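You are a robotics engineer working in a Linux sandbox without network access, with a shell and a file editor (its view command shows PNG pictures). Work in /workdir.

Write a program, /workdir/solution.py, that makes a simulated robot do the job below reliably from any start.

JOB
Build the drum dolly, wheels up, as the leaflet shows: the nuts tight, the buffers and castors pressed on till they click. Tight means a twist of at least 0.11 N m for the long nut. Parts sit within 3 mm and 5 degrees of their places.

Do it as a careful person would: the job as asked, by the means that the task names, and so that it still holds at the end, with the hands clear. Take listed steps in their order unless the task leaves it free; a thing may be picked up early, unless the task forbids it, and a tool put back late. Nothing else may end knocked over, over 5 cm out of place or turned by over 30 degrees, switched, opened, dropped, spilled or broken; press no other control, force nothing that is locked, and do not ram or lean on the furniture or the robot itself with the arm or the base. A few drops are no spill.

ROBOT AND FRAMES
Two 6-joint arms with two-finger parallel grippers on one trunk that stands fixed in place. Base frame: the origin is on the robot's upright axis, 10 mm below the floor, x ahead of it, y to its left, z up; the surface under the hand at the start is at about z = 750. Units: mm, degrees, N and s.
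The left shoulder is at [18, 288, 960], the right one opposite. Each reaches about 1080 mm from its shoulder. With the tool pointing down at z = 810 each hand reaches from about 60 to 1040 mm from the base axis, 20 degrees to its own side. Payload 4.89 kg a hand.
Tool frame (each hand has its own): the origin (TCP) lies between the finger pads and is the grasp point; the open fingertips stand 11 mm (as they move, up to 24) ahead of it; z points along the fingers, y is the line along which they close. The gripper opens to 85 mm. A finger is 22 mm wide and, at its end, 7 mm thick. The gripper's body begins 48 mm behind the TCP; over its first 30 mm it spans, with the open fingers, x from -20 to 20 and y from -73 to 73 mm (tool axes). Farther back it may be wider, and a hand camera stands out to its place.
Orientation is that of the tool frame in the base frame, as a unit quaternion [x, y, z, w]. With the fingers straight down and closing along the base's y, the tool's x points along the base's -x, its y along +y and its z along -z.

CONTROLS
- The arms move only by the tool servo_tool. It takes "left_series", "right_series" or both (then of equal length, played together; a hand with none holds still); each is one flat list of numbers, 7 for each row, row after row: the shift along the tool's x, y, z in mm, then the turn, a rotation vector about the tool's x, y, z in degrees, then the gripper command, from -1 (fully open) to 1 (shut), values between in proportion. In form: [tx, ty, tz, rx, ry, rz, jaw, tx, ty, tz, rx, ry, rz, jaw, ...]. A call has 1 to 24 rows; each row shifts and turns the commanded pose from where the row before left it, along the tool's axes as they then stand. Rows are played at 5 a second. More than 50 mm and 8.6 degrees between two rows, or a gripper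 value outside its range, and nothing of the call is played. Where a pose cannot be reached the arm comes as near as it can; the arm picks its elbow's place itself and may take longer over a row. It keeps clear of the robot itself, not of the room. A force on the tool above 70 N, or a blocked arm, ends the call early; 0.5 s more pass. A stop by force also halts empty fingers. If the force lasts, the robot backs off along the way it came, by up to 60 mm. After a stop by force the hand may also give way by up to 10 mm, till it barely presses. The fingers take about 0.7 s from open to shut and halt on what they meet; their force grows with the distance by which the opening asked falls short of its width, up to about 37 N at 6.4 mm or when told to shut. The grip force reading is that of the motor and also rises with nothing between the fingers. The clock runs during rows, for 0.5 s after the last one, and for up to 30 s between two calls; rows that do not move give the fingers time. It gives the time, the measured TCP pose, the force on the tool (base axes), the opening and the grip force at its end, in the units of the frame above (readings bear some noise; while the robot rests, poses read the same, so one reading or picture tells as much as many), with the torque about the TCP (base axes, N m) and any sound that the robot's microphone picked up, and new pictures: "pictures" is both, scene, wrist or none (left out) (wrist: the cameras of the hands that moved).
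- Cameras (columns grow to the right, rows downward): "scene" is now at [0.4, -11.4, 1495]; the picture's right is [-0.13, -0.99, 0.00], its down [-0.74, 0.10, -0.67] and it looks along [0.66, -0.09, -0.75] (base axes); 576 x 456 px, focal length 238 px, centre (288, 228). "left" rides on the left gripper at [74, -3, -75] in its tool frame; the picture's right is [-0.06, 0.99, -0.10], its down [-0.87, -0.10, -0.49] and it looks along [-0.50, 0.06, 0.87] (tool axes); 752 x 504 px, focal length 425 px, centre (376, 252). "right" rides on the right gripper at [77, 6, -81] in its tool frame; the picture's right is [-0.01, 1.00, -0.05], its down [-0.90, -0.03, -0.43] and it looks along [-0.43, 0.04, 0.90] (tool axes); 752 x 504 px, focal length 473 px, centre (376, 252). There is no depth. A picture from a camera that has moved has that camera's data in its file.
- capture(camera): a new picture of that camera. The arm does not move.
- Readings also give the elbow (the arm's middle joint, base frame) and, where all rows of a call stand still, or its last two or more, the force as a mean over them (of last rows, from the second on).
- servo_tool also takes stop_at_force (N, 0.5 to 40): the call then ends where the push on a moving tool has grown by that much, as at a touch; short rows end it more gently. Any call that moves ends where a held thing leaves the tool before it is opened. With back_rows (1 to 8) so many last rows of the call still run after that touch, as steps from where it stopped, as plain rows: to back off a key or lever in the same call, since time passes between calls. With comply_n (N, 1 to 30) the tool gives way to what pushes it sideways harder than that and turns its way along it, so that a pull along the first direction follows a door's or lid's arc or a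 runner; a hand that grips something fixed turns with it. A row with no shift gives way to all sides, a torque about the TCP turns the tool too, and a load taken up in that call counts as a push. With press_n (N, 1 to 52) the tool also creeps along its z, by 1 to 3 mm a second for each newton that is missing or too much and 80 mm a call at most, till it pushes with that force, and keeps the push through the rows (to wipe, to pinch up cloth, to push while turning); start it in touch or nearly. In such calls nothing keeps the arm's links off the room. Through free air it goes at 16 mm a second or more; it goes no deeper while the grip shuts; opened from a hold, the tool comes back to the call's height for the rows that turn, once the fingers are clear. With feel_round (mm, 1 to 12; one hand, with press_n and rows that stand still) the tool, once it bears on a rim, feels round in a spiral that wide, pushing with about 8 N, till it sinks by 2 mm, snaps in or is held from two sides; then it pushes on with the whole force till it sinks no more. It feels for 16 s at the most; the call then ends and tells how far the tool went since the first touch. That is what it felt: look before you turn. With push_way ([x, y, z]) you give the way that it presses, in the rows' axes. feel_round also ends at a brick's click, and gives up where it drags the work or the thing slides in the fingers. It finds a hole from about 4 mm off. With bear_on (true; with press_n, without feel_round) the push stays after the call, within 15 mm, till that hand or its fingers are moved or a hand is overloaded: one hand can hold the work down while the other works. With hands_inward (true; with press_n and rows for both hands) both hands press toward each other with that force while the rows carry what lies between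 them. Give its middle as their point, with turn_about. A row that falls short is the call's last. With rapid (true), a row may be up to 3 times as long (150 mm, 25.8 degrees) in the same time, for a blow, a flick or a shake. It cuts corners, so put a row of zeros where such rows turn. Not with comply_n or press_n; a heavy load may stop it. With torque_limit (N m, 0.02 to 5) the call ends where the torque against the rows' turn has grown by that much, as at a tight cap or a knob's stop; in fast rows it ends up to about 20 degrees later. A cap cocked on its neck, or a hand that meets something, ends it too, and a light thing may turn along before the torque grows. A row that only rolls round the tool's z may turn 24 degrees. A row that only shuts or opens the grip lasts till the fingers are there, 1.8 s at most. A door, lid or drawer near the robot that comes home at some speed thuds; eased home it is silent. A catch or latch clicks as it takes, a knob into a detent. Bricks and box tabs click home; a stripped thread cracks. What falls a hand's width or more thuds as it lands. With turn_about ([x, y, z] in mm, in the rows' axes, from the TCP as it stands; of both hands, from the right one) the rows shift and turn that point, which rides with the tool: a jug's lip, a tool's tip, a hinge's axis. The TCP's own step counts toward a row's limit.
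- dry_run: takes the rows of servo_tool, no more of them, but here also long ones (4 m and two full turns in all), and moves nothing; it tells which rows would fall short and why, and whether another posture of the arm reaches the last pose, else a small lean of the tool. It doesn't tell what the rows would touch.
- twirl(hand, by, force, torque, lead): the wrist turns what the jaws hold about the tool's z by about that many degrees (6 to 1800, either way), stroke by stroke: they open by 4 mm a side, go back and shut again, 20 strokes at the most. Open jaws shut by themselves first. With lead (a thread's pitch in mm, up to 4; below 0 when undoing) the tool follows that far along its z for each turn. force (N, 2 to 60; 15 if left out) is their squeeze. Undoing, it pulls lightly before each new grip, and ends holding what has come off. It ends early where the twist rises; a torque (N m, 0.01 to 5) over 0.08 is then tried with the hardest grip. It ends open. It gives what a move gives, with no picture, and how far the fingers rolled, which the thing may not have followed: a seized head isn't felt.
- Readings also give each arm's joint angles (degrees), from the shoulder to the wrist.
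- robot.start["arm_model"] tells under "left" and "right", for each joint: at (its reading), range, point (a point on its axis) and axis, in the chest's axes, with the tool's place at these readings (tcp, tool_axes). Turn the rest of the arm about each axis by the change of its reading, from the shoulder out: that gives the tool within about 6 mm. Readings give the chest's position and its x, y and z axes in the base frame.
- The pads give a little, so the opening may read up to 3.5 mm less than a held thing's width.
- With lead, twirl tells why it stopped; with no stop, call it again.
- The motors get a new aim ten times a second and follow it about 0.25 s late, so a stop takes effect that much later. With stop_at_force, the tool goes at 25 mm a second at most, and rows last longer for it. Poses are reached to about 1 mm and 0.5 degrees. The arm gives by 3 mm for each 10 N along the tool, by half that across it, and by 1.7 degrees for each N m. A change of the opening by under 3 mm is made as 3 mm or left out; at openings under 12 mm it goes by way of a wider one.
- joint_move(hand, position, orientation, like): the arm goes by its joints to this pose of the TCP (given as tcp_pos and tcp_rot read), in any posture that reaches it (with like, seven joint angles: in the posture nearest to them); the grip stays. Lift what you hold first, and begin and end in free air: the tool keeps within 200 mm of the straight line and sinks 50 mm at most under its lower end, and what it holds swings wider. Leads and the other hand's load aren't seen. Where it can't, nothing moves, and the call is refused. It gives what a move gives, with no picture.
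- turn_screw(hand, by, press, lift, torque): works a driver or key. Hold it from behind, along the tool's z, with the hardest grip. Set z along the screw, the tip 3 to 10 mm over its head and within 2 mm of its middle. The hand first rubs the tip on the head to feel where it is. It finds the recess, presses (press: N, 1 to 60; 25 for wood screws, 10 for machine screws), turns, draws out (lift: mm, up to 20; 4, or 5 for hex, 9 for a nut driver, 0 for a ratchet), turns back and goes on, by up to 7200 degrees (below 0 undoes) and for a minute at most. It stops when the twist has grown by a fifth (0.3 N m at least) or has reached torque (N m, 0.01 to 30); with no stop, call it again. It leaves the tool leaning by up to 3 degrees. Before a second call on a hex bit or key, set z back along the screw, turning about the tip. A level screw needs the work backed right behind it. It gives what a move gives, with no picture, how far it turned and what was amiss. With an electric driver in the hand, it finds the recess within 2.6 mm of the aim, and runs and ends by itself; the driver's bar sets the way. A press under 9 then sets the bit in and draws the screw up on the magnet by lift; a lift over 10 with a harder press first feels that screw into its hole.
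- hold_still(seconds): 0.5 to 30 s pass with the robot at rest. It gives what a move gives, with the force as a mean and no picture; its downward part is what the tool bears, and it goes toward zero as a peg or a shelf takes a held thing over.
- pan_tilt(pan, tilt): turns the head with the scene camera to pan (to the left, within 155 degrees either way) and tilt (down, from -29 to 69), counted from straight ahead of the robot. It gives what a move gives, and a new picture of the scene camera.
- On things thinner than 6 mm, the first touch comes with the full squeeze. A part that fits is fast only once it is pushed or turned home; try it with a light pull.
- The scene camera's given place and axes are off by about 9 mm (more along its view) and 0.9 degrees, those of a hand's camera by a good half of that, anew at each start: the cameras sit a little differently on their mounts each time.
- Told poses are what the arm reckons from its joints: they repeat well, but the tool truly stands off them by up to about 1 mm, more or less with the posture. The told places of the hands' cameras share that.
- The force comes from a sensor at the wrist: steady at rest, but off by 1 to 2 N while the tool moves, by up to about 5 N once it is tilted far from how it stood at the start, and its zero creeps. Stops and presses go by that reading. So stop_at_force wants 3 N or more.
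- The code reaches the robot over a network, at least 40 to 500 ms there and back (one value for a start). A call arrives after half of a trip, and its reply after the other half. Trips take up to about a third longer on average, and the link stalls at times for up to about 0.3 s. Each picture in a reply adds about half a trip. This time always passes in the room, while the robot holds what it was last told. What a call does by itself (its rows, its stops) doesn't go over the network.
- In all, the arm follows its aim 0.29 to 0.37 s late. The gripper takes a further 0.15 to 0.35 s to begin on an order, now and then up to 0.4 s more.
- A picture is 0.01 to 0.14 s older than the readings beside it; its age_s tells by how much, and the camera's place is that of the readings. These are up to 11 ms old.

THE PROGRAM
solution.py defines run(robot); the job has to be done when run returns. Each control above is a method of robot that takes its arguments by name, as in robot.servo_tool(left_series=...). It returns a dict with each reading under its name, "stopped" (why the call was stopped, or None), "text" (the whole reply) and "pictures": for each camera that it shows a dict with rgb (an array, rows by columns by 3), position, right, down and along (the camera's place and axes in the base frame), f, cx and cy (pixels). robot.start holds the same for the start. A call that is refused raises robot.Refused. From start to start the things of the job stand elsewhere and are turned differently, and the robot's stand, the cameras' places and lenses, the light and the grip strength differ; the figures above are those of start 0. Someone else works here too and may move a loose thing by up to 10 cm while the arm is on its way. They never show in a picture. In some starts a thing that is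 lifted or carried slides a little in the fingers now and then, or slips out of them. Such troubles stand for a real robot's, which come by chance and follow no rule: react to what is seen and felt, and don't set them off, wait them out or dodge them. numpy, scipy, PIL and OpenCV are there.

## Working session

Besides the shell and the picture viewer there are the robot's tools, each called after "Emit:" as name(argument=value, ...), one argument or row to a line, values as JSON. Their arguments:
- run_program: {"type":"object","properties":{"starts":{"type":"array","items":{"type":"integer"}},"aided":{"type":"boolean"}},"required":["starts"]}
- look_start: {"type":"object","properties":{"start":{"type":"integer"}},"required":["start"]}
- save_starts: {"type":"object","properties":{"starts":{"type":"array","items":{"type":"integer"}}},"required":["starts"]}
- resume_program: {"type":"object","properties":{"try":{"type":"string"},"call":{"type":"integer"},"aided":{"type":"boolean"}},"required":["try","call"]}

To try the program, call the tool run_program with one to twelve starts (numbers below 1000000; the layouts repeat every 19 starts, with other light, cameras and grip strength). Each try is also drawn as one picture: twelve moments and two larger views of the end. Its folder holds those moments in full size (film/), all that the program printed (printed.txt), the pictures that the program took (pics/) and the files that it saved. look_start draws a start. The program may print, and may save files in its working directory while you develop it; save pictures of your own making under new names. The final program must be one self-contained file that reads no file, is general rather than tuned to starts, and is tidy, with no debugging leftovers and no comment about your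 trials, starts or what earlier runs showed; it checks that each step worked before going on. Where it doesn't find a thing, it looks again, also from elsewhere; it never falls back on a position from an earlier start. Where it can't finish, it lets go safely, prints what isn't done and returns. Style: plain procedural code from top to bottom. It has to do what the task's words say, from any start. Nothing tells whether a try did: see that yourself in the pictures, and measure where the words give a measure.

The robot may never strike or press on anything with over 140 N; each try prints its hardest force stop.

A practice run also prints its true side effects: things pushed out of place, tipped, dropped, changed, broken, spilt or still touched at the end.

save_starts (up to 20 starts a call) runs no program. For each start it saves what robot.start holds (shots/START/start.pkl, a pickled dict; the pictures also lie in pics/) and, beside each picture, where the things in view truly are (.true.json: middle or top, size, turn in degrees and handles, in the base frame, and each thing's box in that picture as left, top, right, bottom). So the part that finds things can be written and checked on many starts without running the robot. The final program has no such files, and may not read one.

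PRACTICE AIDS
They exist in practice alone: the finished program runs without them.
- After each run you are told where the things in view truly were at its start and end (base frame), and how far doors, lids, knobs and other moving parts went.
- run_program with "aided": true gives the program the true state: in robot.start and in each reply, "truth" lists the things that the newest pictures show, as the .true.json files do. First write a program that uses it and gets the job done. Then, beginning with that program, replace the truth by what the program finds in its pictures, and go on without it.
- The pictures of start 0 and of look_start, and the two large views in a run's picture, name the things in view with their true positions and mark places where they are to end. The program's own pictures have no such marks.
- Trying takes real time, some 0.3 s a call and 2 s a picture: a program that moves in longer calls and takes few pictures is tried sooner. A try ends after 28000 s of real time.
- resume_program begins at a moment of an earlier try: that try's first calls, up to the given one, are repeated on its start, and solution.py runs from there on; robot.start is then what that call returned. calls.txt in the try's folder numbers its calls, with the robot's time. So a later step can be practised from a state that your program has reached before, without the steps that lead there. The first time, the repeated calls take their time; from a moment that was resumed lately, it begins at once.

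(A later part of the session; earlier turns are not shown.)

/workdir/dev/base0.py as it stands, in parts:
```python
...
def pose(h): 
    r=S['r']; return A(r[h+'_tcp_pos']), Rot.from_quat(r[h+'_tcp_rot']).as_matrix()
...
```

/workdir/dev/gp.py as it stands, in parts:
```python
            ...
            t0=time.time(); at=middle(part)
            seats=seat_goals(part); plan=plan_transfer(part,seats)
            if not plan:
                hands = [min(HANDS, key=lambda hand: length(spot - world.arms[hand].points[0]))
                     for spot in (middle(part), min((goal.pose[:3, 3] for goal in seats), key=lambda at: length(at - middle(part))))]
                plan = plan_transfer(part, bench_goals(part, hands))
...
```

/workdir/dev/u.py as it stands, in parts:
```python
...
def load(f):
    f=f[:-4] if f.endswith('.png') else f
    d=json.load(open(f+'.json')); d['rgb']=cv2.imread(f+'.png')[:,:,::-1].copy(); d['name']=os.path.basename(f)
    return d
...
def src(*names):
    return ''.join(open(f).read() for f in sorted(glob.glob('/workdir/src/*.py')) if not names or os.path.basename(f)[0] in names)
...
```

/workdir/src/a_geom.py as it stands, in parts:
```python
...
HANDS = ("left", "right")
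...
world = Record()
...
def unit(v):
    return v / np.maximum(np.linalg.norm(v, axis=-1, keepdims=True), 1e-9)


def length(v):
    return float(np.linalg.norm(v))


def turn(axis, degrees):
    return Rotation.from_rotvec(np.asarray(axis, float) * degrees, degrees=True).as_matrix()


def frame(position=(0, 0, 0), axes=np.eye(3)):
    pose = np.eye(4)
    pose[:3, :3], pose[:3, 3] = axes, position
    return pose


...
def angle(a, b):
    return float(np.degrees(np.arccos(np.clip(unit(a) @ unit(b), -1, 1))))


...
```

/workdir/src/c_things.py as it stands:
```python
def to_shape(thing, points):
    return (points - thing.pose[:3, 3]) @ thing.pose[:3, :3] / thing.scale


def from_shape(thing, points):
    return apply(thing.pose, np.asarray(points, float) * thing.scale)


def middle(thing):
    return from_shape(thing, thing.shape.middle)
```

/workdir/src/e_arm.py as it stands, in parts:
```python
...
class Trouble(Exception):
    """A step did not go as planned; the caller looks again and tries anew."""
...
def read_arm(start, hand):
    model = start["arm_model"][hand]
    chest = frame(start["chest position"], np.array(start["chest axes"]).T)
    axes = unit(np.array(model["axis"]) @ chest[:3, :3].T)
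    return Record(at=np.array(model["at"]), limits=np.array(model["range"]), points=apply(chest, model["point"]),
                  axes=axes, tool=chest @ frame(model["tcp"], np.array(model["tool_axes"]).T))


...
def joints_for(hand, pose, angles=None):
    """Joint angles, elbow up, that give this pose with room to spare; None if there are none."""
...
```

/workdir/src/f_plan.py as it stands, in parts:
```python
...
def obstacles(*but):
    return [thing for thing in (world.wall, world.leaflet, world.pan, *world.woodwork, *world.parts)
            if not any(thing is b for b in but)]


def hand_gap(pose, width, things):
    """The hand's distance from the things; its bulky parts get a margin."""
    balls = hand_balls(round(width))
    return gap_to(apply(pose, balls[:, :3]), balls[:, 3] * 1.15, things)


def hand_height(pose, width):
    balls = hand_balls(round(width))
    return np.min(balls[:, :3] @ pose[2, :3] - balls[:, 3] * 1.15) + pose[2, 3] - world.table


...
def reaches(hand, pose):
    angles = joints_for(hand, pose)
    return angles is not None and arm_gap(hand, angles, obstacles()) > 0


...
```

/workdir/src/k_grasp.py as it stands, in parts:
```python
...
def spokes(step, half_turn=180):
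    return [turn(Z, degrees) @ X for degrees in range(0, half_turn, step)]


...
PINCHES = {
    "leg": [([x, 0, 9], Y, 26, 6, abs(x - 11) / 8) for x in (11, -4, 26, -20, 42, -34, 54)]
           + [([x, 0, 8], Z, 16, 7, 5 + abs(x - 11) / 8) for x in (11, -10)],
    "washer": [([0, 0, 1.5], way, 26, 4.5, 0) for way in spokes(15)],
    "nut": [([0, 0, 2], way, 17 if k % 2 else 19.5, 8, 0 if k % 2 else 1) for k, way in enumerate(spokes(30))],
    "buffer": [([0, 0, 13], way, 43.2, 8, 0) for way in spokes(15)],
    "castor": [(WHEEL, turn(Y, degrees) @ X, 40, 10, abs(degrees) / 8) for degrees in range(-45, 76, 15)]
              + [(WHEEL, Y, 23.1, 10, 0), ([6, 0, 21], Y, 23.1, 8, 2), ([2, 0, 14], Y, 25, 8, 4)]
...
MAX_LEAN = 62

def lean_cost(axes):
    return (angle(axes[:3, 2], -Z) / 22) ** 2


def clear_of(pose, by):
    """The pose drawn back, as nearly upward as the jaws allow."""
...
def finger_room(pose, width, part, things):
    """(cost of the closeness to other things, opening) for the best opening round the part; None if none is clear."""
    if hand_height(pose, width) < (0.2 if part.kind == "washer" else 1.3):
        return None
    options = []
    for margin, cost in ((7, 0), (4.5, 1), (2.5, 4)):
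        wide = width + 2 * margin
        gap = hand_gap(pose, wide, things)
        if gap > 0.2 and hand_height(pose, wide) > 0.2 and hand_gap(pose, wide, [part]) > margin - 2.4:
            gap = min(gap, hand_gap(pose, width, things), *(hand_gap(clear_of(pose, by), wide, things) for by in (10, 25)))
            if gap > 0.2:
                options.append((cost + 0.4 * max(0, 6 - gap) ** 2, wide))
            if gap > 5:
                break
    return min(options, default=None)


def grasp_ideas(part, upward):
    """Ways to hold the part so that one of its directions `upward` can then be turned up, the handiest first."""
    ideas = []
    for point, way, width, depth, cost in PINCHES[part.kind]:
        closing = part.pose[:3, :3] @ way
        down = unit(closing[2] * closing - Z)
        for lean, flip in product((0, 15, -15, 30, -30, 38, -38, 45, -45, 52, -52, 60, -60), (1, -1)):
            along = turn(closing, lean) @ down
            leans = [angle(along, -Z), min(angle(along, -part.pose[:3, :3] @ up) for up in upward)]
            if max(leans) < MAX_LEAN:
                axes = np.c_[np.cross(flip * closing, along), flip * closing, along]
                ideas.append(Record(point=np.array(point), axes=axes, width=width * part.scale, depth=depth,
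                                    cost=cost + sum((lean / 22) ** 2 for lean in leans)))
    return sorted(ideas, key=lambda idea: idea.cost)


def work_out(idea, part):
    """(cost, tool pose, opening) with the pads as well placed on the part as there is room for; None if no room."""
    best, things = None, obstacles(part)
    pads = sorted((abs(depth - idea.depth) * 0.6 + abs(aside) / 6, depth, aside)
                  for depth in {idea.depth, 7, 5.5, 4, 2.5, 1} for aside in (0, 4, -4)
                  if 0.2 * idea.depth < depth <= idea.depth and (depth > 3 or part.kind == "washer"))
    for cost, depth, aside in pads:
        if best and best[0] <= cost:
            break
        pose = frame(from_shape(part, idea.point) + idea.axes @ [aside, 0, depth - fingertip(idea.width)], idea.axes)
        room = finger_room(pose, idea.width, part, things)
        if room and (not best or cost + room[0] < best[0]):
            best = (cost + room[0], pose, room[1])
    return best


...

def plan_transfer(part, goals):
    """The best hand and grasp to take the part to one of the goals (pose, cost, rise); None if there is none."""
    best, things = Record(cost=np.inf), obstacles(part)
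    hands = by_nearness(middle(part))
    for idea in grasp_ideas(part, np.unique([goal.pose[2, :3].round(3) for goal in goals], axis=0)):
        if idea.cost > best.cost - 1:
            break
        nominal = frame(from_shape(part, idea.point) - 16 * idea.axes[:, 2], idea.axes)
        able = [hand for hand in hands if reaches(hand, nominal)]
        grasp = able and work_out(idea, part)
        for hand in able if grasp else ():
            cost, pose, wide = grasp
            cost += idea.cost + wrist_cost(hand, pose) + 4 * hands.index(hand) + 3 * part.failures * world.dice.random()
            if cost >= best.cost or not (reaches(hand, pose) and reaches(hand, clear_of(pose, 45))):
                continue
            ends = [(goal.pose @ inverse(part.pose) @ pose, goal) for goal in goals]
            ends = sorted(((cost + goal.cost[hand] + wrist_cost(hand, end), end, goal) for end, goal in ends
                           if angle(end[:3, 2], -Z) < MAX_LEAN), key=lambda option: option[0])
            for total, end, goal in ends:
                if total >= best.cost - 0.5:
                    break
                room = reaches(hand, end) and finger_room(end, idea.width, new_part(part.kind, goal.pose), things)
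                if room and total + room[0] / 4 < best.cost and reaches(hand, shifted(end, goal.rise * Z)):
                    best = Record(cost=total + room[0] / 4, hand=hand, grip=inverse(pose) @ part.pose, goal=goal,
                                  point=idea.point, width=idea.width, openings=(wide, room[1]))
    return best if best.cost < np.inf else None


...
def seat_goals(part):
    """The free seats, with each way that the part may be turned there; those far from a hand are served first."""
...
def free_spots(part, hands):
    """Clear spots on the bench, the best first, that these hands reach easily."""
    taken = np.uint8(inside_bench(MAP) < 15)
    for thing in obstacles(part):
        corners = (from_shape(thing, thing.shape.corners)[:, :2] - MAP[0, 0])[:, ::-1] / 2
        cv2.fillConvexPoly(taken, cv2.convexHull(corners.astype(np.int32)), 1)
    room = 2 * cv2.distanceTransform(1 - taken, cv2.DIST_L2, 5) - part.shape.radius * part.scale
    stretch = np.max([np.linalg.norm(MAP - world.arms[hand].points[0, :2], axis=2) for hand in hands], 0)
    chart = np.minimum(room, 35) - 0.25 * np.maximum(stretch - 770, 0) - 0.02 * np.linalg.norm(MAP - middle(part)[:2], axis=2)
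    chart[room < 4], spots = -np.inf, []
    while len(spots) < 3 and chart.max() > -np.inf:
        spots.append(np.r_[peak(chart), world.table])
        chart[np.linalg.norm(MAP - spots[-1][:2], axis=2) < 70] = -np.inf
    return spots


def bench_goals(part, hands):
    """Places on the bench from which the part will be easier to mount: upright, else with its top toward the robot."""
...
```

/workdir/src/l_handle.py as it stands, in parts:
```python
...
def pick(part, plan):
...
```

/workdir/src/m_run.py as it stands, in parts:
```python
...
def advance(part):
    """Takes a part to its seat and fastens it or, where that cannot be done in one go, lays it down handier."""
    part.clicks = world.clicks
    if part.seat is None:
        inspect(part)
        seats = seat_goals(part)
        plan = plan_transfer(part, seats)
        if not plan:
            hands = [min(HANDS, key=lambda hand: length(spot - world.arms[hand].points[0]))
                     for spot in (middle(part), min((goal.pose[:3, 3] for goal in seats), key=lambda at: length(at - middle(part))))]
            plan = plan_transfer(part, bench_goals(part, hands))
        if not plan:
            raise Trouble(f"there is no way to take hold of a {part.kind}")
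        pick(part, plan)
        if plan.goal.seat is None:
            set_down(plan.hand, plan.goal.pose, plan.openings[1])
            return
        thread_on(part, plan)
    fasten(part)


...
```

```bash
cd /workdir && python - <<'E'
p='src/k_grasp.py'; s=open(p).read()
s=s.replace('''def lean_cost(axes):
    return (angle(axes[:3, 2], -Z) / 22) ** 2


''','')
s=s.replace("            if max(leans) < MAX_LEAN:","            if max(leans) < MAX_LEAN and abs(closing[2]) < 0.9:")
open(p,'w').write(s)
E
cat > dev/gp2.py <<'E'
from u import *
import sys,time
exec(src())
i=int(sys.argv[1]); at=np.array([float(sys.argv[2]),float(sys.argv[3])])
V,truth,st,mounts,sp=pickle.load(open(f'/workdir/data/c{i}.pkl','rb'))
world.arms={h:read_arm(st,h) for h in HANDS}; world.reading=st
vars(world).update(pickle.load(open(f'../data/w{i}.pkl','rb')))
world.dice=np.random.default_rng(0); world.jaws=dict.fromkeys(HANDS,85); world.loads=dict.fromkeys(HANDS)
part=min(world.parts,key=lambda p:length(middle(p)[:2]-at)); print(part.kind,part.pose,world.table,world.scale)
for idea in grasp_ideas(part,[Z,-Z,X,Y,-X,-Y])[:60]:
    nominal = frame(from_shape(part, idea.point) - 16 * idea.axes[:, 2], idea.axes)
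    print(idea.axes[:,2],idea.axes[:,1],'%.1f'%idea.width,[reaches(h,nominal) for h in HANDS],[joints_for(h,nominal) is not None for h in HANDS],'h %.1f gap %.1f self %.1f'%(hand_height(nominal,idea.width),hand_gap(nominal,idea.width+8,obstacles(part)),hand_gap(nominal,idea.width+8,[part])),bool(work_out(idea,part)))
E
cd dev; python gp2.py 10 789 372 | head -50;  python gp2.py 0 958 163 | head -40
```

```text
nut [[  0.74   0.    -0.67 789.61]
 [ -0.67   0.    -0.74 372.69]
 [  0.     1.     0.   753.12]
 [  0.     0.     0.     1.  ]] 743.7745565188357 1.0488127138460295
[ 0.  0. -1.] [ 0.74 -0.67  0.  ] 20.5 [True, False] [True, False] h 1.3 gap -27.2 self 4.2 False
[ 0.  0. -1.] [-0.74  0.67 -0.  ] 20.5 [True, False] [True, False] h 1.3 gap -27.2 self 4.2 False
[-0.17 -0.19 -0.97] [ 0.74 -0.67  0.  ] 20.5 [np.True_, False] [True, False] h -1.2 gap -11.8 self 3.2 False
[-0.17 -0.19 -0.97] [-0.74  0.67 -0.  ] 20.5 [np.True_, False] [True, False] h -1.2 gap -11.8 self 3.2 False
[ 0.17  0.19 -0.97] [ 0.74 -0.67  0.  ] 20.5 [True, False] [True, False] h -1.2 gap -42.7 self 3.2 False
[ 0.17  0.19 -0.97] [-0.74  0.67 -0.  ] 20.5 [True, False] [True, False] h -1.2 gap -42.7 self 3.2 False
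[-0.37  0.33 -0.87] [-0.64  0.58  0.5 ] 17.8 [np.False_, False] [True, False] h -5.6 gap -81.2 self 4.1 False
[-0.37  0.33 -0.87] [ 0.64 -0.58 -0.5 ] 17.8 [np.False_, False] [True, False] h -5.6 gap -81.2 self 4.1 False
[ 0.37 -0.33 -0.87] [ 0.64 -0.58  0.5 ] 17.8 [True, False] [True, False] h -5.6 gap 9.3 self 4.1 False
[ 0.37 -0.33 -0.87] [-0.64  0.58 -0.5 ] 17.8 [True, False] [True, False] h -5.6 gap 9.3 self 4.1 False
[ 0.19 -0.52 -0.84] [ 0.64 -0.58  0.5 ] 17.8 [True, False] [True, False] h -7.8 gap 0.9 self 4.1 False
[ 0.19 -0.52 -0.84] [-0.64  0.58 -0.5 ] 17.8 [True, False] [True, False] h -7.8 gap 0.9 self 4.1 False
[-0.53  0.13 -0.84] [-0.64  0.58  0.5 ] 17.8 [np.False_, False] [True, False] h -7.8 gap -66.1 self 4.1 False
[-0.53  0.13 -0.84] [ 0.64 -0.58 -0.5 ] 17.8 [np.False_, False] [True, False] h -7.8 gap -66.1 self 4.1 False
[ 0.53 -0.13 -0.84] [ 0.64 -0.58  0.5 ] 17.8 [True, False] [True, False] h -7.8 gap -4.2 self 4.1 False
[ 0.53 -0.13 -0.84] [-0.64  0.58 -0.5 ] 17.8 [True, False] [True, False] h -7.8 gap -4.2 self 4.1 False
[-0.19  0.52 -0.84] [-0.64  0.58  0.5 ] 17.8 [np.True_, False] [True, False] h -7.8 gap -69.2 self 4.1 False
[-0.19  0.52 -0.84] [ 0.64 -0.58 -0.5 ] 17.8 [np.True_, False] [True, False] h -7.8 gap -69.2 self 4.1 False
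[-0.33 -0.37 -0.87] [ 0.74 -0.67  0.  ] 20.5 [np.True_, False] [True, False] h -3.1 gap -25.2 self 3.3 False
[-0.33 -0.37 -0.87] [-0.74  0.67 -0.  ] 20.5 [np.True_, False] [True, False] h -3.1 gap -25.2 self 3.3 False
[ 0.33  0.37 -0.87] [ 0.74 -0.67  0.  ] 20.5 [True, False] [True, False] h -3.1 gap -40.4 self 3.3 False
[ 0.33  0.37 -0.87] [-0.74  0.67 -0.  ] 20.5 [True, False] [True, False] h -3.1 gap -40.4 self 3.3 False
[-0.41 -0.46 -0.79] [ 0.74 -0.67  0.  ] 20.5 [np.True_, False] [True, False] h -3.7 gap -50.0 self 3.5 False
[-0.41 -0.46 -0.79] [-0.74  0.67 -0.  ] 20.5 [np.True_, False] [True, False] h -3.7 gap -50.0 self 3.5 False
[ 0.41  0.46 -0.79] [ 0.74 -0.67  0.  ] 20.5 [True, False] [True, False] h -3.7 gap -43.4 self 3.5 False
[ 0.41  0.46 -0.79] [-0.74  0.67 -0.  ] 20.5 [True, False] [True, False] h -3.7 gap -43.4 self 3.5 False
[-0.01 -0.66 -0.75] [ 0.64 -0.58  0.5 ] 17.8 [True, False] [True, False] h -9.4 gap -7.7 self 4.1 False
[-0.01 -0.66 -0.75] [-0.64  0.58 -0.5 ] 17.8 [True, False] [True, False] h -9.4 gap -7.7 self 4.1 False
[-0.66 -0.08 -0.75] [-0.64  0.58  0.5 ] 17.8 [False, False] [False, False] h -9.4 gap -108.3 self 4.1 False
[-0.66 -0.08 -0.75] [ 0.64 -0.58 -0.5 ] 17.8 [False, False] [False, False] h -9.4 gap -108.3 self 4.1 False
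[ 0.66  0.08 -0.75] [ 0.64 -0.58  0.5 ] 17.8 [np.True_, False] [True, False] h -9.4 gap -13.1 self 4.1 False
[ 0.66  0.08 -0.75] [-0.64  0.58 -0.5 ] 17.8 [np.True_, False] [True, False] h -9.4 gap -13.1 self 4.1 False
[ 0.01  0.66 -0.75] [-0.64  0.58  0.5 ] 17.8 [np.True_, False] [True, False] h -9.4 gap -65.2 self 4.1 False
[ 0.01  0.66 -0.75] [ 0.64 -0.58 -0.5 ] 17.8 [np.True_, False] [True, False] h -9.4 gap -65.2 self 4.1 False
[-0.12 -0.72 -0.68] [ 0.64 -0.58  0.5 ] 17.8 [False, False] [False, False] h -10.0 gap -11.2 self 4.1 False
[-0.12 -0.72 -0.68] [-0.64  0.58 -0.5 ] 17.8 [True, False] [True, False] h -10.0 gap -11.2 self 4.1 False
[-0.7  -0.19 -0.68] [-0.64  0.58  0.5 ] 17.8 [False, False] [False, False] h -10.0 gap -125.6 self 4.1 False
[-0.7  -0.19 -0.68] [ 0.64 -0.58 -0.5 ] 17.8 [False, False] [False, False] h -10.0 gap -125.6 self 4.1 False
[ 0.7   0.19 -0.68] [ 0.64 -0.58  0.5 ] 17.8 [np.True_, False] [True, False] h -10.0 gap -15.8 self 4.1 False
[ 0.7   0.19 -0.68] [-0.64  0.58 -0.5 ] 17.8 [np.True_, False] [True, False] h -10.0 gap -15.8 self 4.1 False
[ 0.12  0.72 -0.68] [-0.64  0.58  0.5 ] 17.8 [True, False] [True, False] h -10.0 gap -59.2 self 4.1 False
[ 0.12  0.72 -0.68] [ 0.64 -0.58 -0.5 ] 17.8 [True, False] [True, False] h -10.0 gap -59.2 self 4.1 False
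[ 0.47  0.53 -0.71] [ 0.74 -0.67  0.  ] 20.5 [np.True_, False] [True, False] h -4.1 gap -41.6 self 3.6 False
[ 0.47  0.53 -0.71] [-0.74  0.67 -0.  ] 20.5 [np.True_, False] [True, False] h -4.1 gap -41.6 self 3.6 False
[-0.47 -0.53 -0.71] [ 0.74 -0.67  0.  ] 20.5 [np.False_, False] [True, False] h -4.1 gap -69.6 self 3.6 False
[-0.47 -0.53 -0.71] [-0.74  0.67 -0.  ] 20.5 [np.False_, False] [True, False] h -4.1 gap -69.6 self 3.6 False
nut [[ -0.16   0.    -0.99 958.79]
 [ -0.99  -0.     0.16 163.12]
 [  0.     1.     0.   758.13]
 [  0.     0.     0.     1.  ]] 749.7323323110326 0.9698391395645981
[ 0.  0. -1.] [-0.16 -0.99  0.  ] 18.9 [False, False] [False, False] h 0.4 gap -15.6 self 4.5 False
[ 0.  0. -1.] [ 0.16  0.99 -0.  ] 18.9 [False, False] [False, False] h 0.4 gap -15.6 self 4.5 False
[-0.26  0.04 -0.97] [-0.16 -0.99  0.  ] 18.9 [False, False] [False, False] h -2.2 gap -39.4 self 3.5 False
[-0.26  0.04 -0.97] [ 0.16  0.99 -0.  ] 18.9 [False, False] [False, False] h -2.2 gap -24.0 self 3.5 False
[ 0.26 -0.04 -0.97] [-0.16 -0.99  0.  ] 18.9 [False, False] [False, False] h -2.2 gap -12.0 self 3.5 False
[ 0.26 -0.04 -0.97] [ 0.16  0.99 -0.  ] 18.9 [True, False] [True, False] h -2.2 gap -12.0 self 3.5 False
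[-0.08 -0.49 -0.87] [-0.14 -0.85  0.5 ] 16.5 [False, False] [False, False] h -6.0 gap -21.8 self 3.8 False
[-0.08 -0.49 -0.87] [ 0.14  0.85 -0.5 ] 16.5 [False, False] [False, False] h -6.0 gap 2.7 self 3.8 False
[ 0.08  0.49 -0.87] [0.14 0.85 0.5 ] 16.5 [False, False] [False, False] h -6.0 gap -53.4 self 3.8 False
[ 0.08  0.49 -0.87] [-0.14 -0.85 -0.5 ] 16.5 [False, False] [False, False] h -6.0 gap -53.4 self 3.8 False
[-0.33 -0.44 -0.84] [-0.14 -0.85  0.5 ] 16.5 [False, False] [False, False] h -8.3 gap -46.3 self 3.8 False
[-0.33 -0.44 -0.84] [ 0.14  0.85 -0.5 ] 16.5 [False, False] [False, False] h -8.3 gap -45.6 self 3.8 False
[-0.18  0.52 -0.84] [0.14 0.85 0.5 ] 16.5 [False, False] [False, False] h -8.3 gap -86.2 self 3.8 False
[-0.18  0.52 -0.84] [-0.14 -0.85 -0.5 ] 16.5 [False, False] [False, False] h -8.3 gap -86.2 self 3.8 False
[ 0.18 -0.52 -0.84] [-0.14 -0.85  0.5 ] 16.5 [False, False] [False, False] h -8.3 gap -5.2 self 3.8 False
[ 0.18 -0.52 -0.84] [ 0.14  0.85 -0.5 ] 16.5 [True, False] [True, False] h -8.3 gap -5.2 self 3.8 False
[ 0.33  0.44 -0.84] [0.14 0.85 0.5 ] 16.5 [True, False] [True, False] h -8.3 gap -42.2 self 3.8 False
[ 0.33  0.44 -0.84] [-0.14 -0.85 -0.5 ] 16.5 [False, False] [False, False] h -8.3 gap -42.2 self 3.8 False
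[-0.49  0.08 -0.87] [-0.16 -0.99  0.  ] 18.9 [False, False] [False, False] h -4.0 gap -92.6 self 3.5 False
[-0.49  0.08 -0.87] [ 0.16  0.99 -0.  ] 18.9 [False, False] [False, False] h -4.0 gap -92.6 self 3.5 False
[ 0.49 -0.08 -0.87] [-0.16 -0.99  0.  ] 18.9 [False, False] [False, False] h -4.0 gap -8.6 self 3.5 False
[ 0.49 -0.08 -0.87] [ 0.16  0.99 -0.  ] 18.9 [True, False] [True, False] h -4.0 gap -8.6 self 3.5 False
[-0.61  0.1  -0.79] [-0.16 -0.99  0.  ] 18.9 [False, False] [False, False] h -4.7 gap -125.6 self 3.7 False
[-0.61  0.1  -0.79] [ 0.16  0.99 -0.  ] 18.9 [False, False] [False, False] h -4.7 gap -125.6 self 3.7 False
[ 0.61 -0.1  -0.79] [-0.16 -0.99  0.  ] 18.9 [False, False] [False, False] h -4.7 gap -7.0 self 3.7 False
[ 0.61 -0.1  -0.79] [ 0.16  0.99 -0.  ] 18.9 [True, False] [True, False] h -4.7 gap -7.0 self 3.7 False
[-0.42  0.51 -0.75] [0.14 0.85 0.5 ] 16.5 [False, False] [False, False] h -9.9 gap -73.3 self 3.8 False
[-0.42  0.51 -0.75] [-0.14 -0.85 -0.5 ] 16.5 [False, False] [False, False] h -9.9 gap -73.3 self 3.8 False
[-0.56 -0.35 -0.75] [-0.14 -0.85  0.5 ] 16.5 [False, False] [False, False] h -9.9 gap -112.0 self 3.8 False
[-0.56 -0.35 -0.75] [ 0.14  0.85 -0.5 ] 16.5 [False, False] [False, False] h -9.9 gap -112.0 self 3.8 False
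[ 0.42 -0.51 -0.75] [-0.14 -0.85  0.5 ] 16.5 [False, False] [False, False] h -9.9 gap -14.3 self 3.8 False
[ 0.42 -0.51 -0.75] [ 0.14  0.85 -0.5 ] 16.5 [True, False] [True, False] h -9.9 gap -14.3 self 3.8 False
[ 0.56  0.35 -0.75] [0.14 0.85 0.5 ] 16.5 [True, False] [True, False] h -9.9 gap -26.9 self 3.8 False
[ 0.56  0.35 -0.75] [-0.14 -0.85 -0.5 ] 16.5 [False, False] [False, False] h -9.9 gap -39.0 self 3.8 False
[-0.67 -0.29 -0.68] [-0.14 -0.85  0.5 ] 16.5 [False, False] [False, False] h -10.4 gap -143.1 self 3.8 False
[-0.67 -0.29 -0.68] [ 0.14  0.85 -0.5 ] 16.5 [False, False] [False, False] h -10.4 gap -143.1 self 3.8 False
```

```bash
cd /workdir/dev && cat >> gp2.py <<'E'
    print('      ',[(t.kind,round(hand_gap(nominal,idea.width+8,[t]))) for t in obstacles(part) if hand_gap(nominal,idea.width+8,[t])<3])
print(world.leaflet.pose,world.leaflet.scale, to_shape(world.leaflet,middle(part)))
E
python gp2.py 10 789 372 > /tmp/a.txt; sed -n '5,16p;41,44p' /tmp/a.txt; tail -4 /tmp/a.txt; python gp2.py 0 958 163 > /tmp/a.txt; sed -n '5,16p;45,48p' /tmp/a.txt; tail -4 /tmp/a.txt; ls ../runs/007_start10/pics | head -60
```

```text
[ 0.  0. -1.] [ 0.74 -0.67  0.  ] 20.5 [True, False] [True, False] h 1.3 gap -27.2 self 4.2 False
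       [('leaflet', -27)]
[ 0.  0. -1.] [-0.74  0.67 -0.  ] 20.5 [True, False] [True, False] h 1.3 gap -27.2 self 4.2 False
       [('leaflet', -27)]
[-0.17 -0.19 -0.97] [ 0.74 -0.67  0.  ] 20.5 [np.True_, False] [True, False] h -1.2 gap -11.8 self 3.2 False
       [('leaflet', -12)]
[-0.17 -0.19 -0.97] [-0.74  0.67 -0.  ] 20.5 [np.True_, False] [True, False] h -1.2 gap -11.8 self 3.2 False
       [('leaflet', -12)]
[ 0.17  0.19 -0.97] [ 0.74 -0.67  0.  ] 20.5 [True, False] [True, False] h -1.2 gap -42.7 self 3.2 False
       [('leaflet', -43)]
[ 0.17  0.19 -0.97] [-0.74  0.67 -0.  ] 20.5 [True, False] [True, False] h -1.2 gap -42.7 self 3.2 False
       [('leaflet', -43)]
[-0.33 -0.37 -0.87] [ 0.74 -0.67  0.  ] 20.5 [np.True_, False] [True, False] h -3.1 gap -25.2 self 3.3 False
       [('wall', -25), ('leaflet', 3)]
[-0.33 -0.37 -0.87] [-0.74  0.67 -0.  ] 20.5 [np.True_, False] [True, False] h -3.1 gap -25.2 self 3.3 False
       [('wall', -25), ('leaflet', -3)]
[[  0.99  -0.11   0.   759.26]
 [  0.11   0.99   0.   108.72]
 [  0.     0.     1.   743.77]
 [  0.     0.     0.     1.  ]] 1.0799537678062119 [ 55.57 239.68   8.65]
[ 0.  0. -1.] [-0.16 -0.99  0.  ] 18.9 [False, False] [False, False] h 0.4 gap -15.6 self 4.5 False
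       [('wall', -13), ('leaflet', -16)]
[ 0.  0. -1.] [ 0.16  0.99 -0.  ] 18.9 [False, False] [False, False] h 0.4 gap -15.6 self 4.5 False
       [('leaflet', -16)]
[-0.26  0.04 -0.97] [-0.16 -0.99  0.  ] 18.9 [False, False] [False, False] h -2.2 gap -39.4 self 3.5 False
       [('wall', -39), ('leaflet', -19)]
[-0.26  0.04 -0.97] [ 0.16  0.99 -0.  ] 18.9 [False, False] [False, False] h -2.2 gap -24.0 self 3.5 False
       [('wall', -24), ('leaflet', -19)]
[ 0.26 -0.04 -0.97] [-0.16 -0.99  0.  ] 18.9 [False, False] [False, False] h -2.2 gap -12.0 self 3.5 False
       [('leaflet', -12)]
[ 0.26 -0.04 -0.97] [ 0.16  0.99 -0.  ] 18.9 [True, False] [True, False] h -2.2 gap -12.0 self 3.5 False
       [('leaflet', -12)]
[ 0.49 -0.08 -0.87] [-0.16 -0.99  0.  ] 18.9 [False, False] [False, False] h -4.0 gap -8.6 self 3.5 False
       [('leaflet', -9)]
[ 0.49 -0.08 -0.87] [ 0.16  0.99 -0.  ] 18.9 [True, False] [True, False] h -4.0 gap -8.6 self 3.5 False
       [('leaflet', -9)]
[[   1.      0.      0.    865.27]
 [  -0.      1.      0.   -124.68]
 [   0.      0.      1.    749.73]
 [   0.      0.      0.      1.  ]] 1.1044345104775513 [ 83.55 260.95   7.61]
000_left.json
000_left.png
000_right.json
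000_right.png
000_scene.json
000_scene.png
002_left.json
002_left.png
003_right.json
003_right.png
006_left.json
006_left.png
007_right.json
007_right.png
009_left.json
009_left.png
010_right.json
010_right.png
013_left.json
013_left.png
014_right.json
014_right.png
016_left.json
016_left.png
017_right.json
017_right.png
020_left.json
020_left.png
021_right.json
021_right.png
023_left.json
023_left.png
024_right.json
024_right.png
027_left.json
027_left.png
028_right.json
028_right.png
030_left.json
030_left.png
031_right.json
031_right.png
```

```bash
cd /workdir && python - <<'E'
p='src/k_grasp.py'; s=open(p).read()
old=s[s.index('def grasp_ideas('):s.index('def work_out(')]
new='''def grasp_ideas(part, upward, skews):
    """Ways to hold the part so that one of its directions `upward` can then be turned up, the handiest first.

    A skewed grasp closes not quite square on the part, which will do for laying it down elsewhere.
    """
    ideas, downs = [], -upward @ part.pose[:3, :3].T
    for point, way, width, depth, cost in PINCHES[part.kind]:
        closing = part.pose[:3, :3] @ way
        if abs(closing[2]) > 0.9:
            continue
        down = unit(closing[2] * closing - Z)
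        for lean, skew in product((0, 15, -15, 23, -23, 30, -30, 38, -38, 45, -45, 52, -52, 60, -60), skews):
            axes = np.c_[np.cross(closing, down), closing, down] @ turn(Y, lean) @ turn(X, skew)
            leans = np.array([angle(axes[:, 2], -Z), angle(axes[:, 2], downs[np.argmax(downs @ axes[:, 2])])])
            if leans.max() < MAX_LEAN:
                ideas += [Record(point=np.array(point), axes=axes * [flip, flip, 1], width=width * part.scale, depth=depth,
                                 cost=cost + np.sum((leans / 22) ** 2) + abs(skew) / 2) for flip in (1, -1)]
    return sorted(ideas, key=lambda idea: idea.cost)


'''
s=s.replace(old,new)
s=s.replace('def plan_transfer(part, goals):','def plan_transfer(part, goals, skews=(0,)):')
s=s.replace('for goal in goals], axis=0)):','for goal in goals], axis=0), skews):')
s=s.replace('''enumerate(spokes(30))],
    "buffer"''','''enumerate(spokes(30))]
           + [([0, 0, 0], Z, 28, 6, 4)],
    "buffer"''')
s+='''def plan_move(part):
    """A plan that takes the part to a seat or, where none does, lays it down handier."""
    seats = seat_goals(part)
    nearest = min((goal.pose[:3, 3] for goal in seats), key=lambda seat: length(seat - middle(part)))
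    hands = [min(HANDS, key=lambda hand: length(spot - world.arms[hand].points[0])) for spot in (middle(part), nearest)]
    plan = plan_transfer(part, seats) or plan_transfer(part, bench_goals(part, hands), (0, 7, -7, 14, -14))
    if not plan:
        raise Trouble(f"there is no way to take hold of a {part.kind}")
    return plan


'''
open(p,'w').write(s)
p='src/m_run.py'; s=open(p).read()
old=s[s.index('        seats = seat_goals(part)'):s.index('        pick(part, plan)')]
s=s.replace(old,'        plan = plan_move(part)\n')
open(p,'w').write(s)
p='dev/gp.py'; s=open(p).read()
old=s[s.index('            seats=seat_goals'):s.index("            if not plan:\n                out")]
s=s.replace(old,'''            seats=seat_goals(part)
            try: plan=plan_move(part)
            except Trouble: plan=None
''')
open(p,'w').write(s)
E
cd dev; export OMP_NUM_THREADS=1 OPENBLAS_NUM_THREADS=1; python det.py 13 15;  (timeout 500 python gp.py 0 1 2 3 4 5 6 7 8 9 > /tmp/a.txt 2>&1 &  timeout 500 python gp.py 10 11 12 13 14 15 16 17 18 > /tmp/b.txt 2>&1; wait); cat /tmp/a.txt /tmp/b.txt | grep -v "buffer .. .* L0.* L0.* L0.* L0\|washer .* L0.* L0.* L0.* L0\|leg .. .* L0.* L0.* L0.* L0"
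```

```text
13 dz -0.4 leaf 0.70 1.08 pan 0.54 [-0.45 -0.02] -0.5 dD -1.0 bench [544. 910.] [('block', '0.86 0.96'), ('strip', '0.53 0.97')]
   MISSED nut [937. 435. 750.] spot rank [0] True
   20  leg: 0.71(1) 0.76(1) 0.74(1) 0.75(1) washer: 0.82(1) 0.83(1) 0.85(1) 0.79(1) nut: 0.60(0) 0.58(1) 0.60(1) 0.39(1) buffer: 0.80(2) 0.80(2) 0.82(1) 0.82(2) castor: 0.47(1) 0.49(1) 0.49(1) 0.48(1) t 1 4 1 19 []
15 dz 0.6 leaf 0.68 0.99 pan 0.50 [ 0.28 -0.01] 0.0 dD -0.6 bench [544. 912.] [('block', '0.84 1.03'), ('strip', '0.48 1.09')]
   20  leg: 0.76(1) 0.79(1) 0.78(1) 0.77(1) washer: 0.76(2) 0.74(2) 0.77(2) 0.78(2) nut: 0.55(1) 0.51(1) 0.59(?) 0.52(1) buffer: 0.80(?) 0.79(1) 0.76(1) 0.83(?) castor: 0.67(?) 0.58(0) 0.67(1) 0.44(0) t 1 4 1 20 []
== layout 0
   nut lBENCH@669,175 3 L0(0s) | l0 13 L45(0s) | rBENCH@701,-433 3 L0(0s) | r3 14 L45(0s) | NONE@958,163(7s)
   castor r0 14 L38 y0(0s) | r1 15 L45 y0(0s) | rBENCH@810,-558 6 L2(2s) | r2 14 L45 y0(0s) | rBENCH@944,-392 13 L23(7s) | r3 16 L60 y0(1s)
== layout 1
   nut lBENCH@508,176 6 L0(0s) | l3 13 L45(0s) | l2 15 L30(0s) | l0 15 L38(0s) | l1 15 L30(0s)
   castor r3 12 L52 y0(0s) | l0 19 L45 y0(0s) | r2 14 L45 y0(0s) | r1 18 L45 y0(0s)
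== layout 2
   nut r0 14 L30(0s) | l3 14 L45(0s) | l2 23 L52(0s) | l1 14 L38(0s)
   castor r1 13 L45 y0(0s) | r2 17 L30 y0(1s) | rBENCH@873,-179 8 L0(3s) | r0 17 L45 y0(1s) | r3 21 L38 y60(1s)
== layout 3
   nut r1 15 L30(0s) | l2 16 L30(0s) | lBENCH@804,264 4 L0(0s) | l3 14 L38(0s) | lBENCH@891,224 5 L0(1s) | l0 14 L38(0s)
   castor r0 13 L38 y0(0s) | r2 14 L45 y0(0s) | r1 20 L38 y0(1s) | r3 20 L45 y30(1s)
== layout 4
   nut l3 15 L30(0s) | r1 15 L30(0s) | l0 15 L30(0s) | lBENCH@809,254 2 L0(0s) | l2 13 L45(0s)
   castor r0 13 L45 y0(0s) | r1 13 L45 y0(0s) | rBENCH@745,-291 21 L15(13s) | r2 14 L45 y0(0s) | rBENCH@925,-306 2 L1(1s) | r3 18 L45 y30(0s)
== layout 5
   nut lBENCH@814,267 3 L0(0s) | l3 15 L30(0s) | l0 15 L30(0s) | l1 16 L30(0s) | l2 16 L30(0s)
   castor r0 13 L45 y0(0s) | r1 16 L45 y0(0s) | r2 14 L45 y0(0s) | r3 19 L45 y90(1s)
== layout 6
   nut r0 16 L30(0s) | lBENCH@937,187 8 L7(1s) | l3 13 L45(0s) | lBENCH@979,252 6 L15(1s) | l2 13 L38(0s) | lBENCH@971,311 7 L15(1s) | l1 13 L38(0s)
   castor l0 19 L45 y0(0s) | r1 20 L38 y0(1s) | r2 15 L38 y0(0s) | rBENCH@829,-443 29 L23(22s) | r3 18 L45 y60(0s)
== layout 7
   nut l3 14 L30(0s) | lBENCH@840,218 3 L0(0s) | l2 13 L45(0s) | l0 15 L30(0s) | rBENCH@891,-389 9 L15(1s) | r1 15 L30(0s)
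   castor r2 18 L38 y0(0s) | r0 14 L45 y0(0s) | r1 15 L38 y0(0s) | rBENCH@810,-502 5 L5(2s) | r3 16 L52 y0(0s)
== layout 8
   nut r1 14 L30(0s) | r0 17 L30(0s) | l2 16 L30(0s) | lBENCH@994,228 8 L15(1s) | r3 13 L45(0s)
   buffer r0 1 L0(0s) | r1 0 L0(0s) | l3 1 L0(0s) | l2 4 L23(1s)
   castor r2 13 L38 y0(0s) | r0 13 L45 y0(0s) | r1 13 L38 y0(0s) | r3 20 L45 y60(1s)
== layout 9
   nut l3 15 L38(0s) | r0 13 L38(0s) | l2 14 L38(0s) | lBENCH@920,344 7 L15(1s) | l1 14 L38(0s)
   castor r2 13 L45 y0(0s) | r0 15 L38 y0(0s) | rBENCH@823,-244 4 L2(1s) | r1 13 L45 y0(0s) | rBENCH@905,-307 4 L2(1s) | l3 15 L45 y0(0s)
== layout 10
   nut l3 14 L45(0s) | l2 15 L30(0s) | lBENCH@789,372 9 L23(1s) | lBENCH@790,388 7 L15(1s) | lBENCH@790,388 7 L15(1s) | lBENCH@790,388 7 L15(1s) | lBENCH@790,388 7 L15(1s) | lBENCH@790,388 7 L15(1s) | lBENCH@790,388 7 L15(1s) | lBENCH@790,388 7 L15(1s)
   castor r0 13 L45 y0(0s) | r1 16 L38 y0(0s) | rBENCH@676,-307 12 L1(5s) | r2 12 L45 y0(0s) | r3 23 L45 y60(1s)
== layout 11
   nut r0 15 L30(0s) | r3 13 L45(0s) | l2 16 L30(0s) | lBENCH@858,311 5 L0(1s) | l1 13 L38(0s)
   castor r3 1 L2 y0(0s) | r2 17 L45 y0(0s) | rBENCH@914,-325 6 L15(2s) | r0 13 L45 y0(0s) | rBENCH@897,-435 2 L1(1s) | r1 13 L45 y0(0s)
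== layout 12
   nut r1 15 L30(0s) | r0 15 L30(0s) | r2 14 L45(0s) | lBENCH@1053,320 11 L30(3s) | r3 14 L45(0s)
   buffer r2 1 L0(1s) | l0 0 L0(0s) | l3 1 L0(0s) | l1 2 L15(1s)
   castor r2 13 L45 y0(0s) | r1 21 L38 y0(1s) | rBENCH@861,-380 12 L4(6s) | r3 18 L45 y-90(1s) | r0 24 L38 y30(1s)
== layout 13
   nut l3 15 L30(0s) | l0 15 L30(0s) | l2 1 L0(0s) | l1 16 L30(0s)
   castor r0 15 L38 y0(0s) | r1 14 L45 y0(0s) | r2 23 L38 y0(1s) | rBENCH@944,-231 7 L15(2s) | r3 20 L45 y60(1s)
== layout 14
   nut rBENCH@648,-258 3 L0(0s) | r3 13 L45(0s) | l0 15 L30(0s) | r1 18 L30(0s) | lBENCH@917,222 10 L23(2s) | l2 14 L38(0s)
   buffer r0 1 L0(0s) | r1 1 L0(0s) | l2 1 L0(1s) | l3 2 L15(1s)
   castor r2 13 L45 y0(0s) | r0 32 L0 y-90(3s) | rBENCH@997,-298 6 L15(2s) | r1 15 L45 y0(0s) | r3 21 L45 y60(1s)
== layout 15
   nut r1 15 L30(0s) | r0 15 L30(0s) | lBENCH@867,203 10 L23(2s) | l3 15 L38(0s) | l2 15 L38(0s)
   castor r0 13 L60 y0(0s) | r2 14 L45 y0(0s) | rBENCH@697,-243 12 L0(6s) | r3 16 L45 y30(0s) | r1 14 L45 y0(0s)
== layout 16
   nut lBENCH@615,263 5 L0(0s) | l0 13 L45(0s) | lBENCH@591,366 3 L0(0s) | l2 13 L45(0s) | lBENCH@943,240 21 L7(6s) | l1 14 L38(0s) | l3 16 L30(0s)
   castor r0 12 L45 y0(0s) | r1 13 L45 y0(0s) | rBENCH@963,-314 7 L15(2s) | r2 12 L45 y0(0s) | r3 39 L38 y90(1s)
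== layout 17
   nut l3 1 L0(0s) | l2 16 L30(0s) | l0 18 L30(0s) | l1 15 L30(0s)
   castor r0 11 L45 y0(0s) | r1 25 L38 y0(1s) | rBENCH@755,-368 10 L0(4s) | r2 11 L45 y0(0s) | rBENCH@891,-194 6 L15(2s) | r3 18 L45 y60(0s)
== layout 18
   nut lBENCH@557,239 5 L0(0s) | l3 13 L45(0s) | lBENCH@806,147 6 L0(1s) | l2 17 L30(0s) | lBENCH@763,342 3 L0(0s) | l0 14 L45(0s) | lBENCH@946,253 5 L0(1s) | l1 14 L45(0s)
   castor r0 1 L0 y0(0s) | r2 13 L45 y0(0s) | rBENCH@770,-473 10 L0(3s) | r1 15 L45 y0(0s) | r3 26 L45 y90(1s)
```

```bash
cd /workdir && python - <<'E'
p='src/k_grasp.py'; s=open(p).read()
s=s.replace('''    if hand_height(pose, width) < (0.2 if part.kind == "washer" else 1.3):
        return None
''','''    height = hand_height(pose, width)
    if height < 0:
        return None
''')
s=s.replace("hand_height(pose, wide) > 0.2 and","hand_height(pose, wide) > 0 and")
s=s.replace("options.append((cost + 0.4 * max(0, 6 - gap) ** 2, wide))","options.append((cost + 0.4 * max(0, 6 - gap) ** 2 + 3 * max(0, 1.5 - height), wide))")
s=s.replace('''for aside in (0, 4, -4)
                  if 0.2 * idea.depth < depth <= idea.depth and (depth > 3 or part.kind == "washer"))''','''for aside in (0, 4, -4, 8, -8)
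                  if 0.3 * idea.depth < depth <= idea.depth)''')
s=s.replace("{idea.depth, 7, 5.5, 4, 2.5, 1}","{idea.depth, 7, 5.5, 4, 2.8, 1.5}").replace("abs(aside) / 6, depth","aside ** 2 / 20, depth")
s=s.replace('''    room = 2 * cv2.distanceTransform(1 - taken, cv2.DIST_L2, 5) - part.shape.radius * part.scale
''','''        if thing in (world.leaflet, world.wall):
            cv2.polylines(taken, [cv2.convexHull(corners.astype(np.int32))], True, 1, 60)
    room = 2 * cv2.distanceTransform(1 - taken, cv2.DIST_L2, 5) - part.shape.radius * part.scale
''').replace("if thing in (world.leaflet, world.wall):",'if thing.kind in ("leaflet", "wall"):')
open(p,'w').write(s)
E
cd dev; export OMP_NUM_THREADS=1 OPENBLAS_NUM_THREADS=1;  (timeout 500 python gp.py 0 4 > /tmp/a.txt 2>&1 &  timeout 500 python gp.py 10 16 > /tmp/b.txt 2>&1; wait); cat /tmp/a.txt /tmp/b.txt
```

```text
== layout 0
   leg l3 2 L0(0s) | l0 3 L0(0s) | l2 4 L0(0s) | l1 4 L0(0s)
   washer l3 1 L0(1s) | l0 1 L0(2s) | l2 1 L0(1s) | l1 2 L0(4s)
   nut l0 15 L45(0s) | r3 15 L38(0s) | lBENCH@958,163 13 L17(4s) | l2 14 L45(0s)
   buffer r0 1 L0(0s) | r1 1 L0(0s) | l3 0 L0(0s) | l2 1 L0(0s)
   castor r0 14 L38 y0(0s) | r1 15 L45 y0(0s) | rBENCH@810,-558 5 L2(2s) | r2 14 L45 y0(0s) | rBENCH@944,-392 13 L23(8s) | r3 17 L60 y0(1s)
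== layout 4
   leg l2 2 L0(0s) | l1 3 L0(0s) | l0 2 L0(0s) | l3 9 L0(2s)
   washer l3 4 L0(8s) | l0 3 L0(4s) | l2 3 L0(4s) | l1 3 L0(4s)
   nut l3 15 L45(0s) | r0 14 L45(0s) | l2 15 L45(0s) | lBENCH@809,254 2 L0(0s) | l1 14 L38(0s)
   buffer r1 1 L0(0s) | r0 1 L0(0s) | r2 2 L0(0s) | l3 1 L0(0s)
   castor r0 13 L45 y0(0s) | r1 14 L45 y0(0s) | r3 51 L38 y-90(2s) | rBENCH@925,-306 2 L1(1s) | r2 13 L45 y0(0s)
== layout 10
   leg l3 3 L0(0s) | l0 2 L0(0s) | l2 2 L0(0s) | l1 5 L0(0s)
   washer l3 4 L0(10s) | l0 2 L0(4s) | l2 2 L0(4s) | l1 3 L0(4s)
   nut l3 15 L45(0s) | l2 16 L38(0s) | lBENCH@789,372 9 L15(2s) | r1 15 L30(0s) | l0 14 L45(0s)
   buffer r0 1 L0(0s) | r1 1 L0(0s) | r3 2 L0(0s) | l2 2 L0(1s)
   castor r0 13 L45 y0(0s) | r1 15 L38 y0(1s) | r2 40 L38 y-90(2s) | r3 23 L45 y90(1s)
== layout 16
   leg l3 1 L0(0s) | l2 2 L0(0s) | l0 2 L0(0s) | l1 2 L0(0s)
   washer l3 1 L0(1s) | l0 1 L0(1s) | l2 1 L0(1s) | l1 1 L0(1s)
   nut l3 14 L38(0s) | l0 14 L38(0s) | lBENCH@943,240 14 L17(5s) | l2 14 L38(0s) | l1 15 L38(0s)
   buffer r0 1 L0(0s) | r1 1 L0(0s) | r3 1 L0(0s) | r2 2 L0(0s)
   castor r0 12 L45 y0(0s) | r1 13 L45 y0(0s) | rBENCH@963,-314 7 L15(3s) | r2 12 L45 y0(0s) | r3 33 L38 y60(1s)
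```

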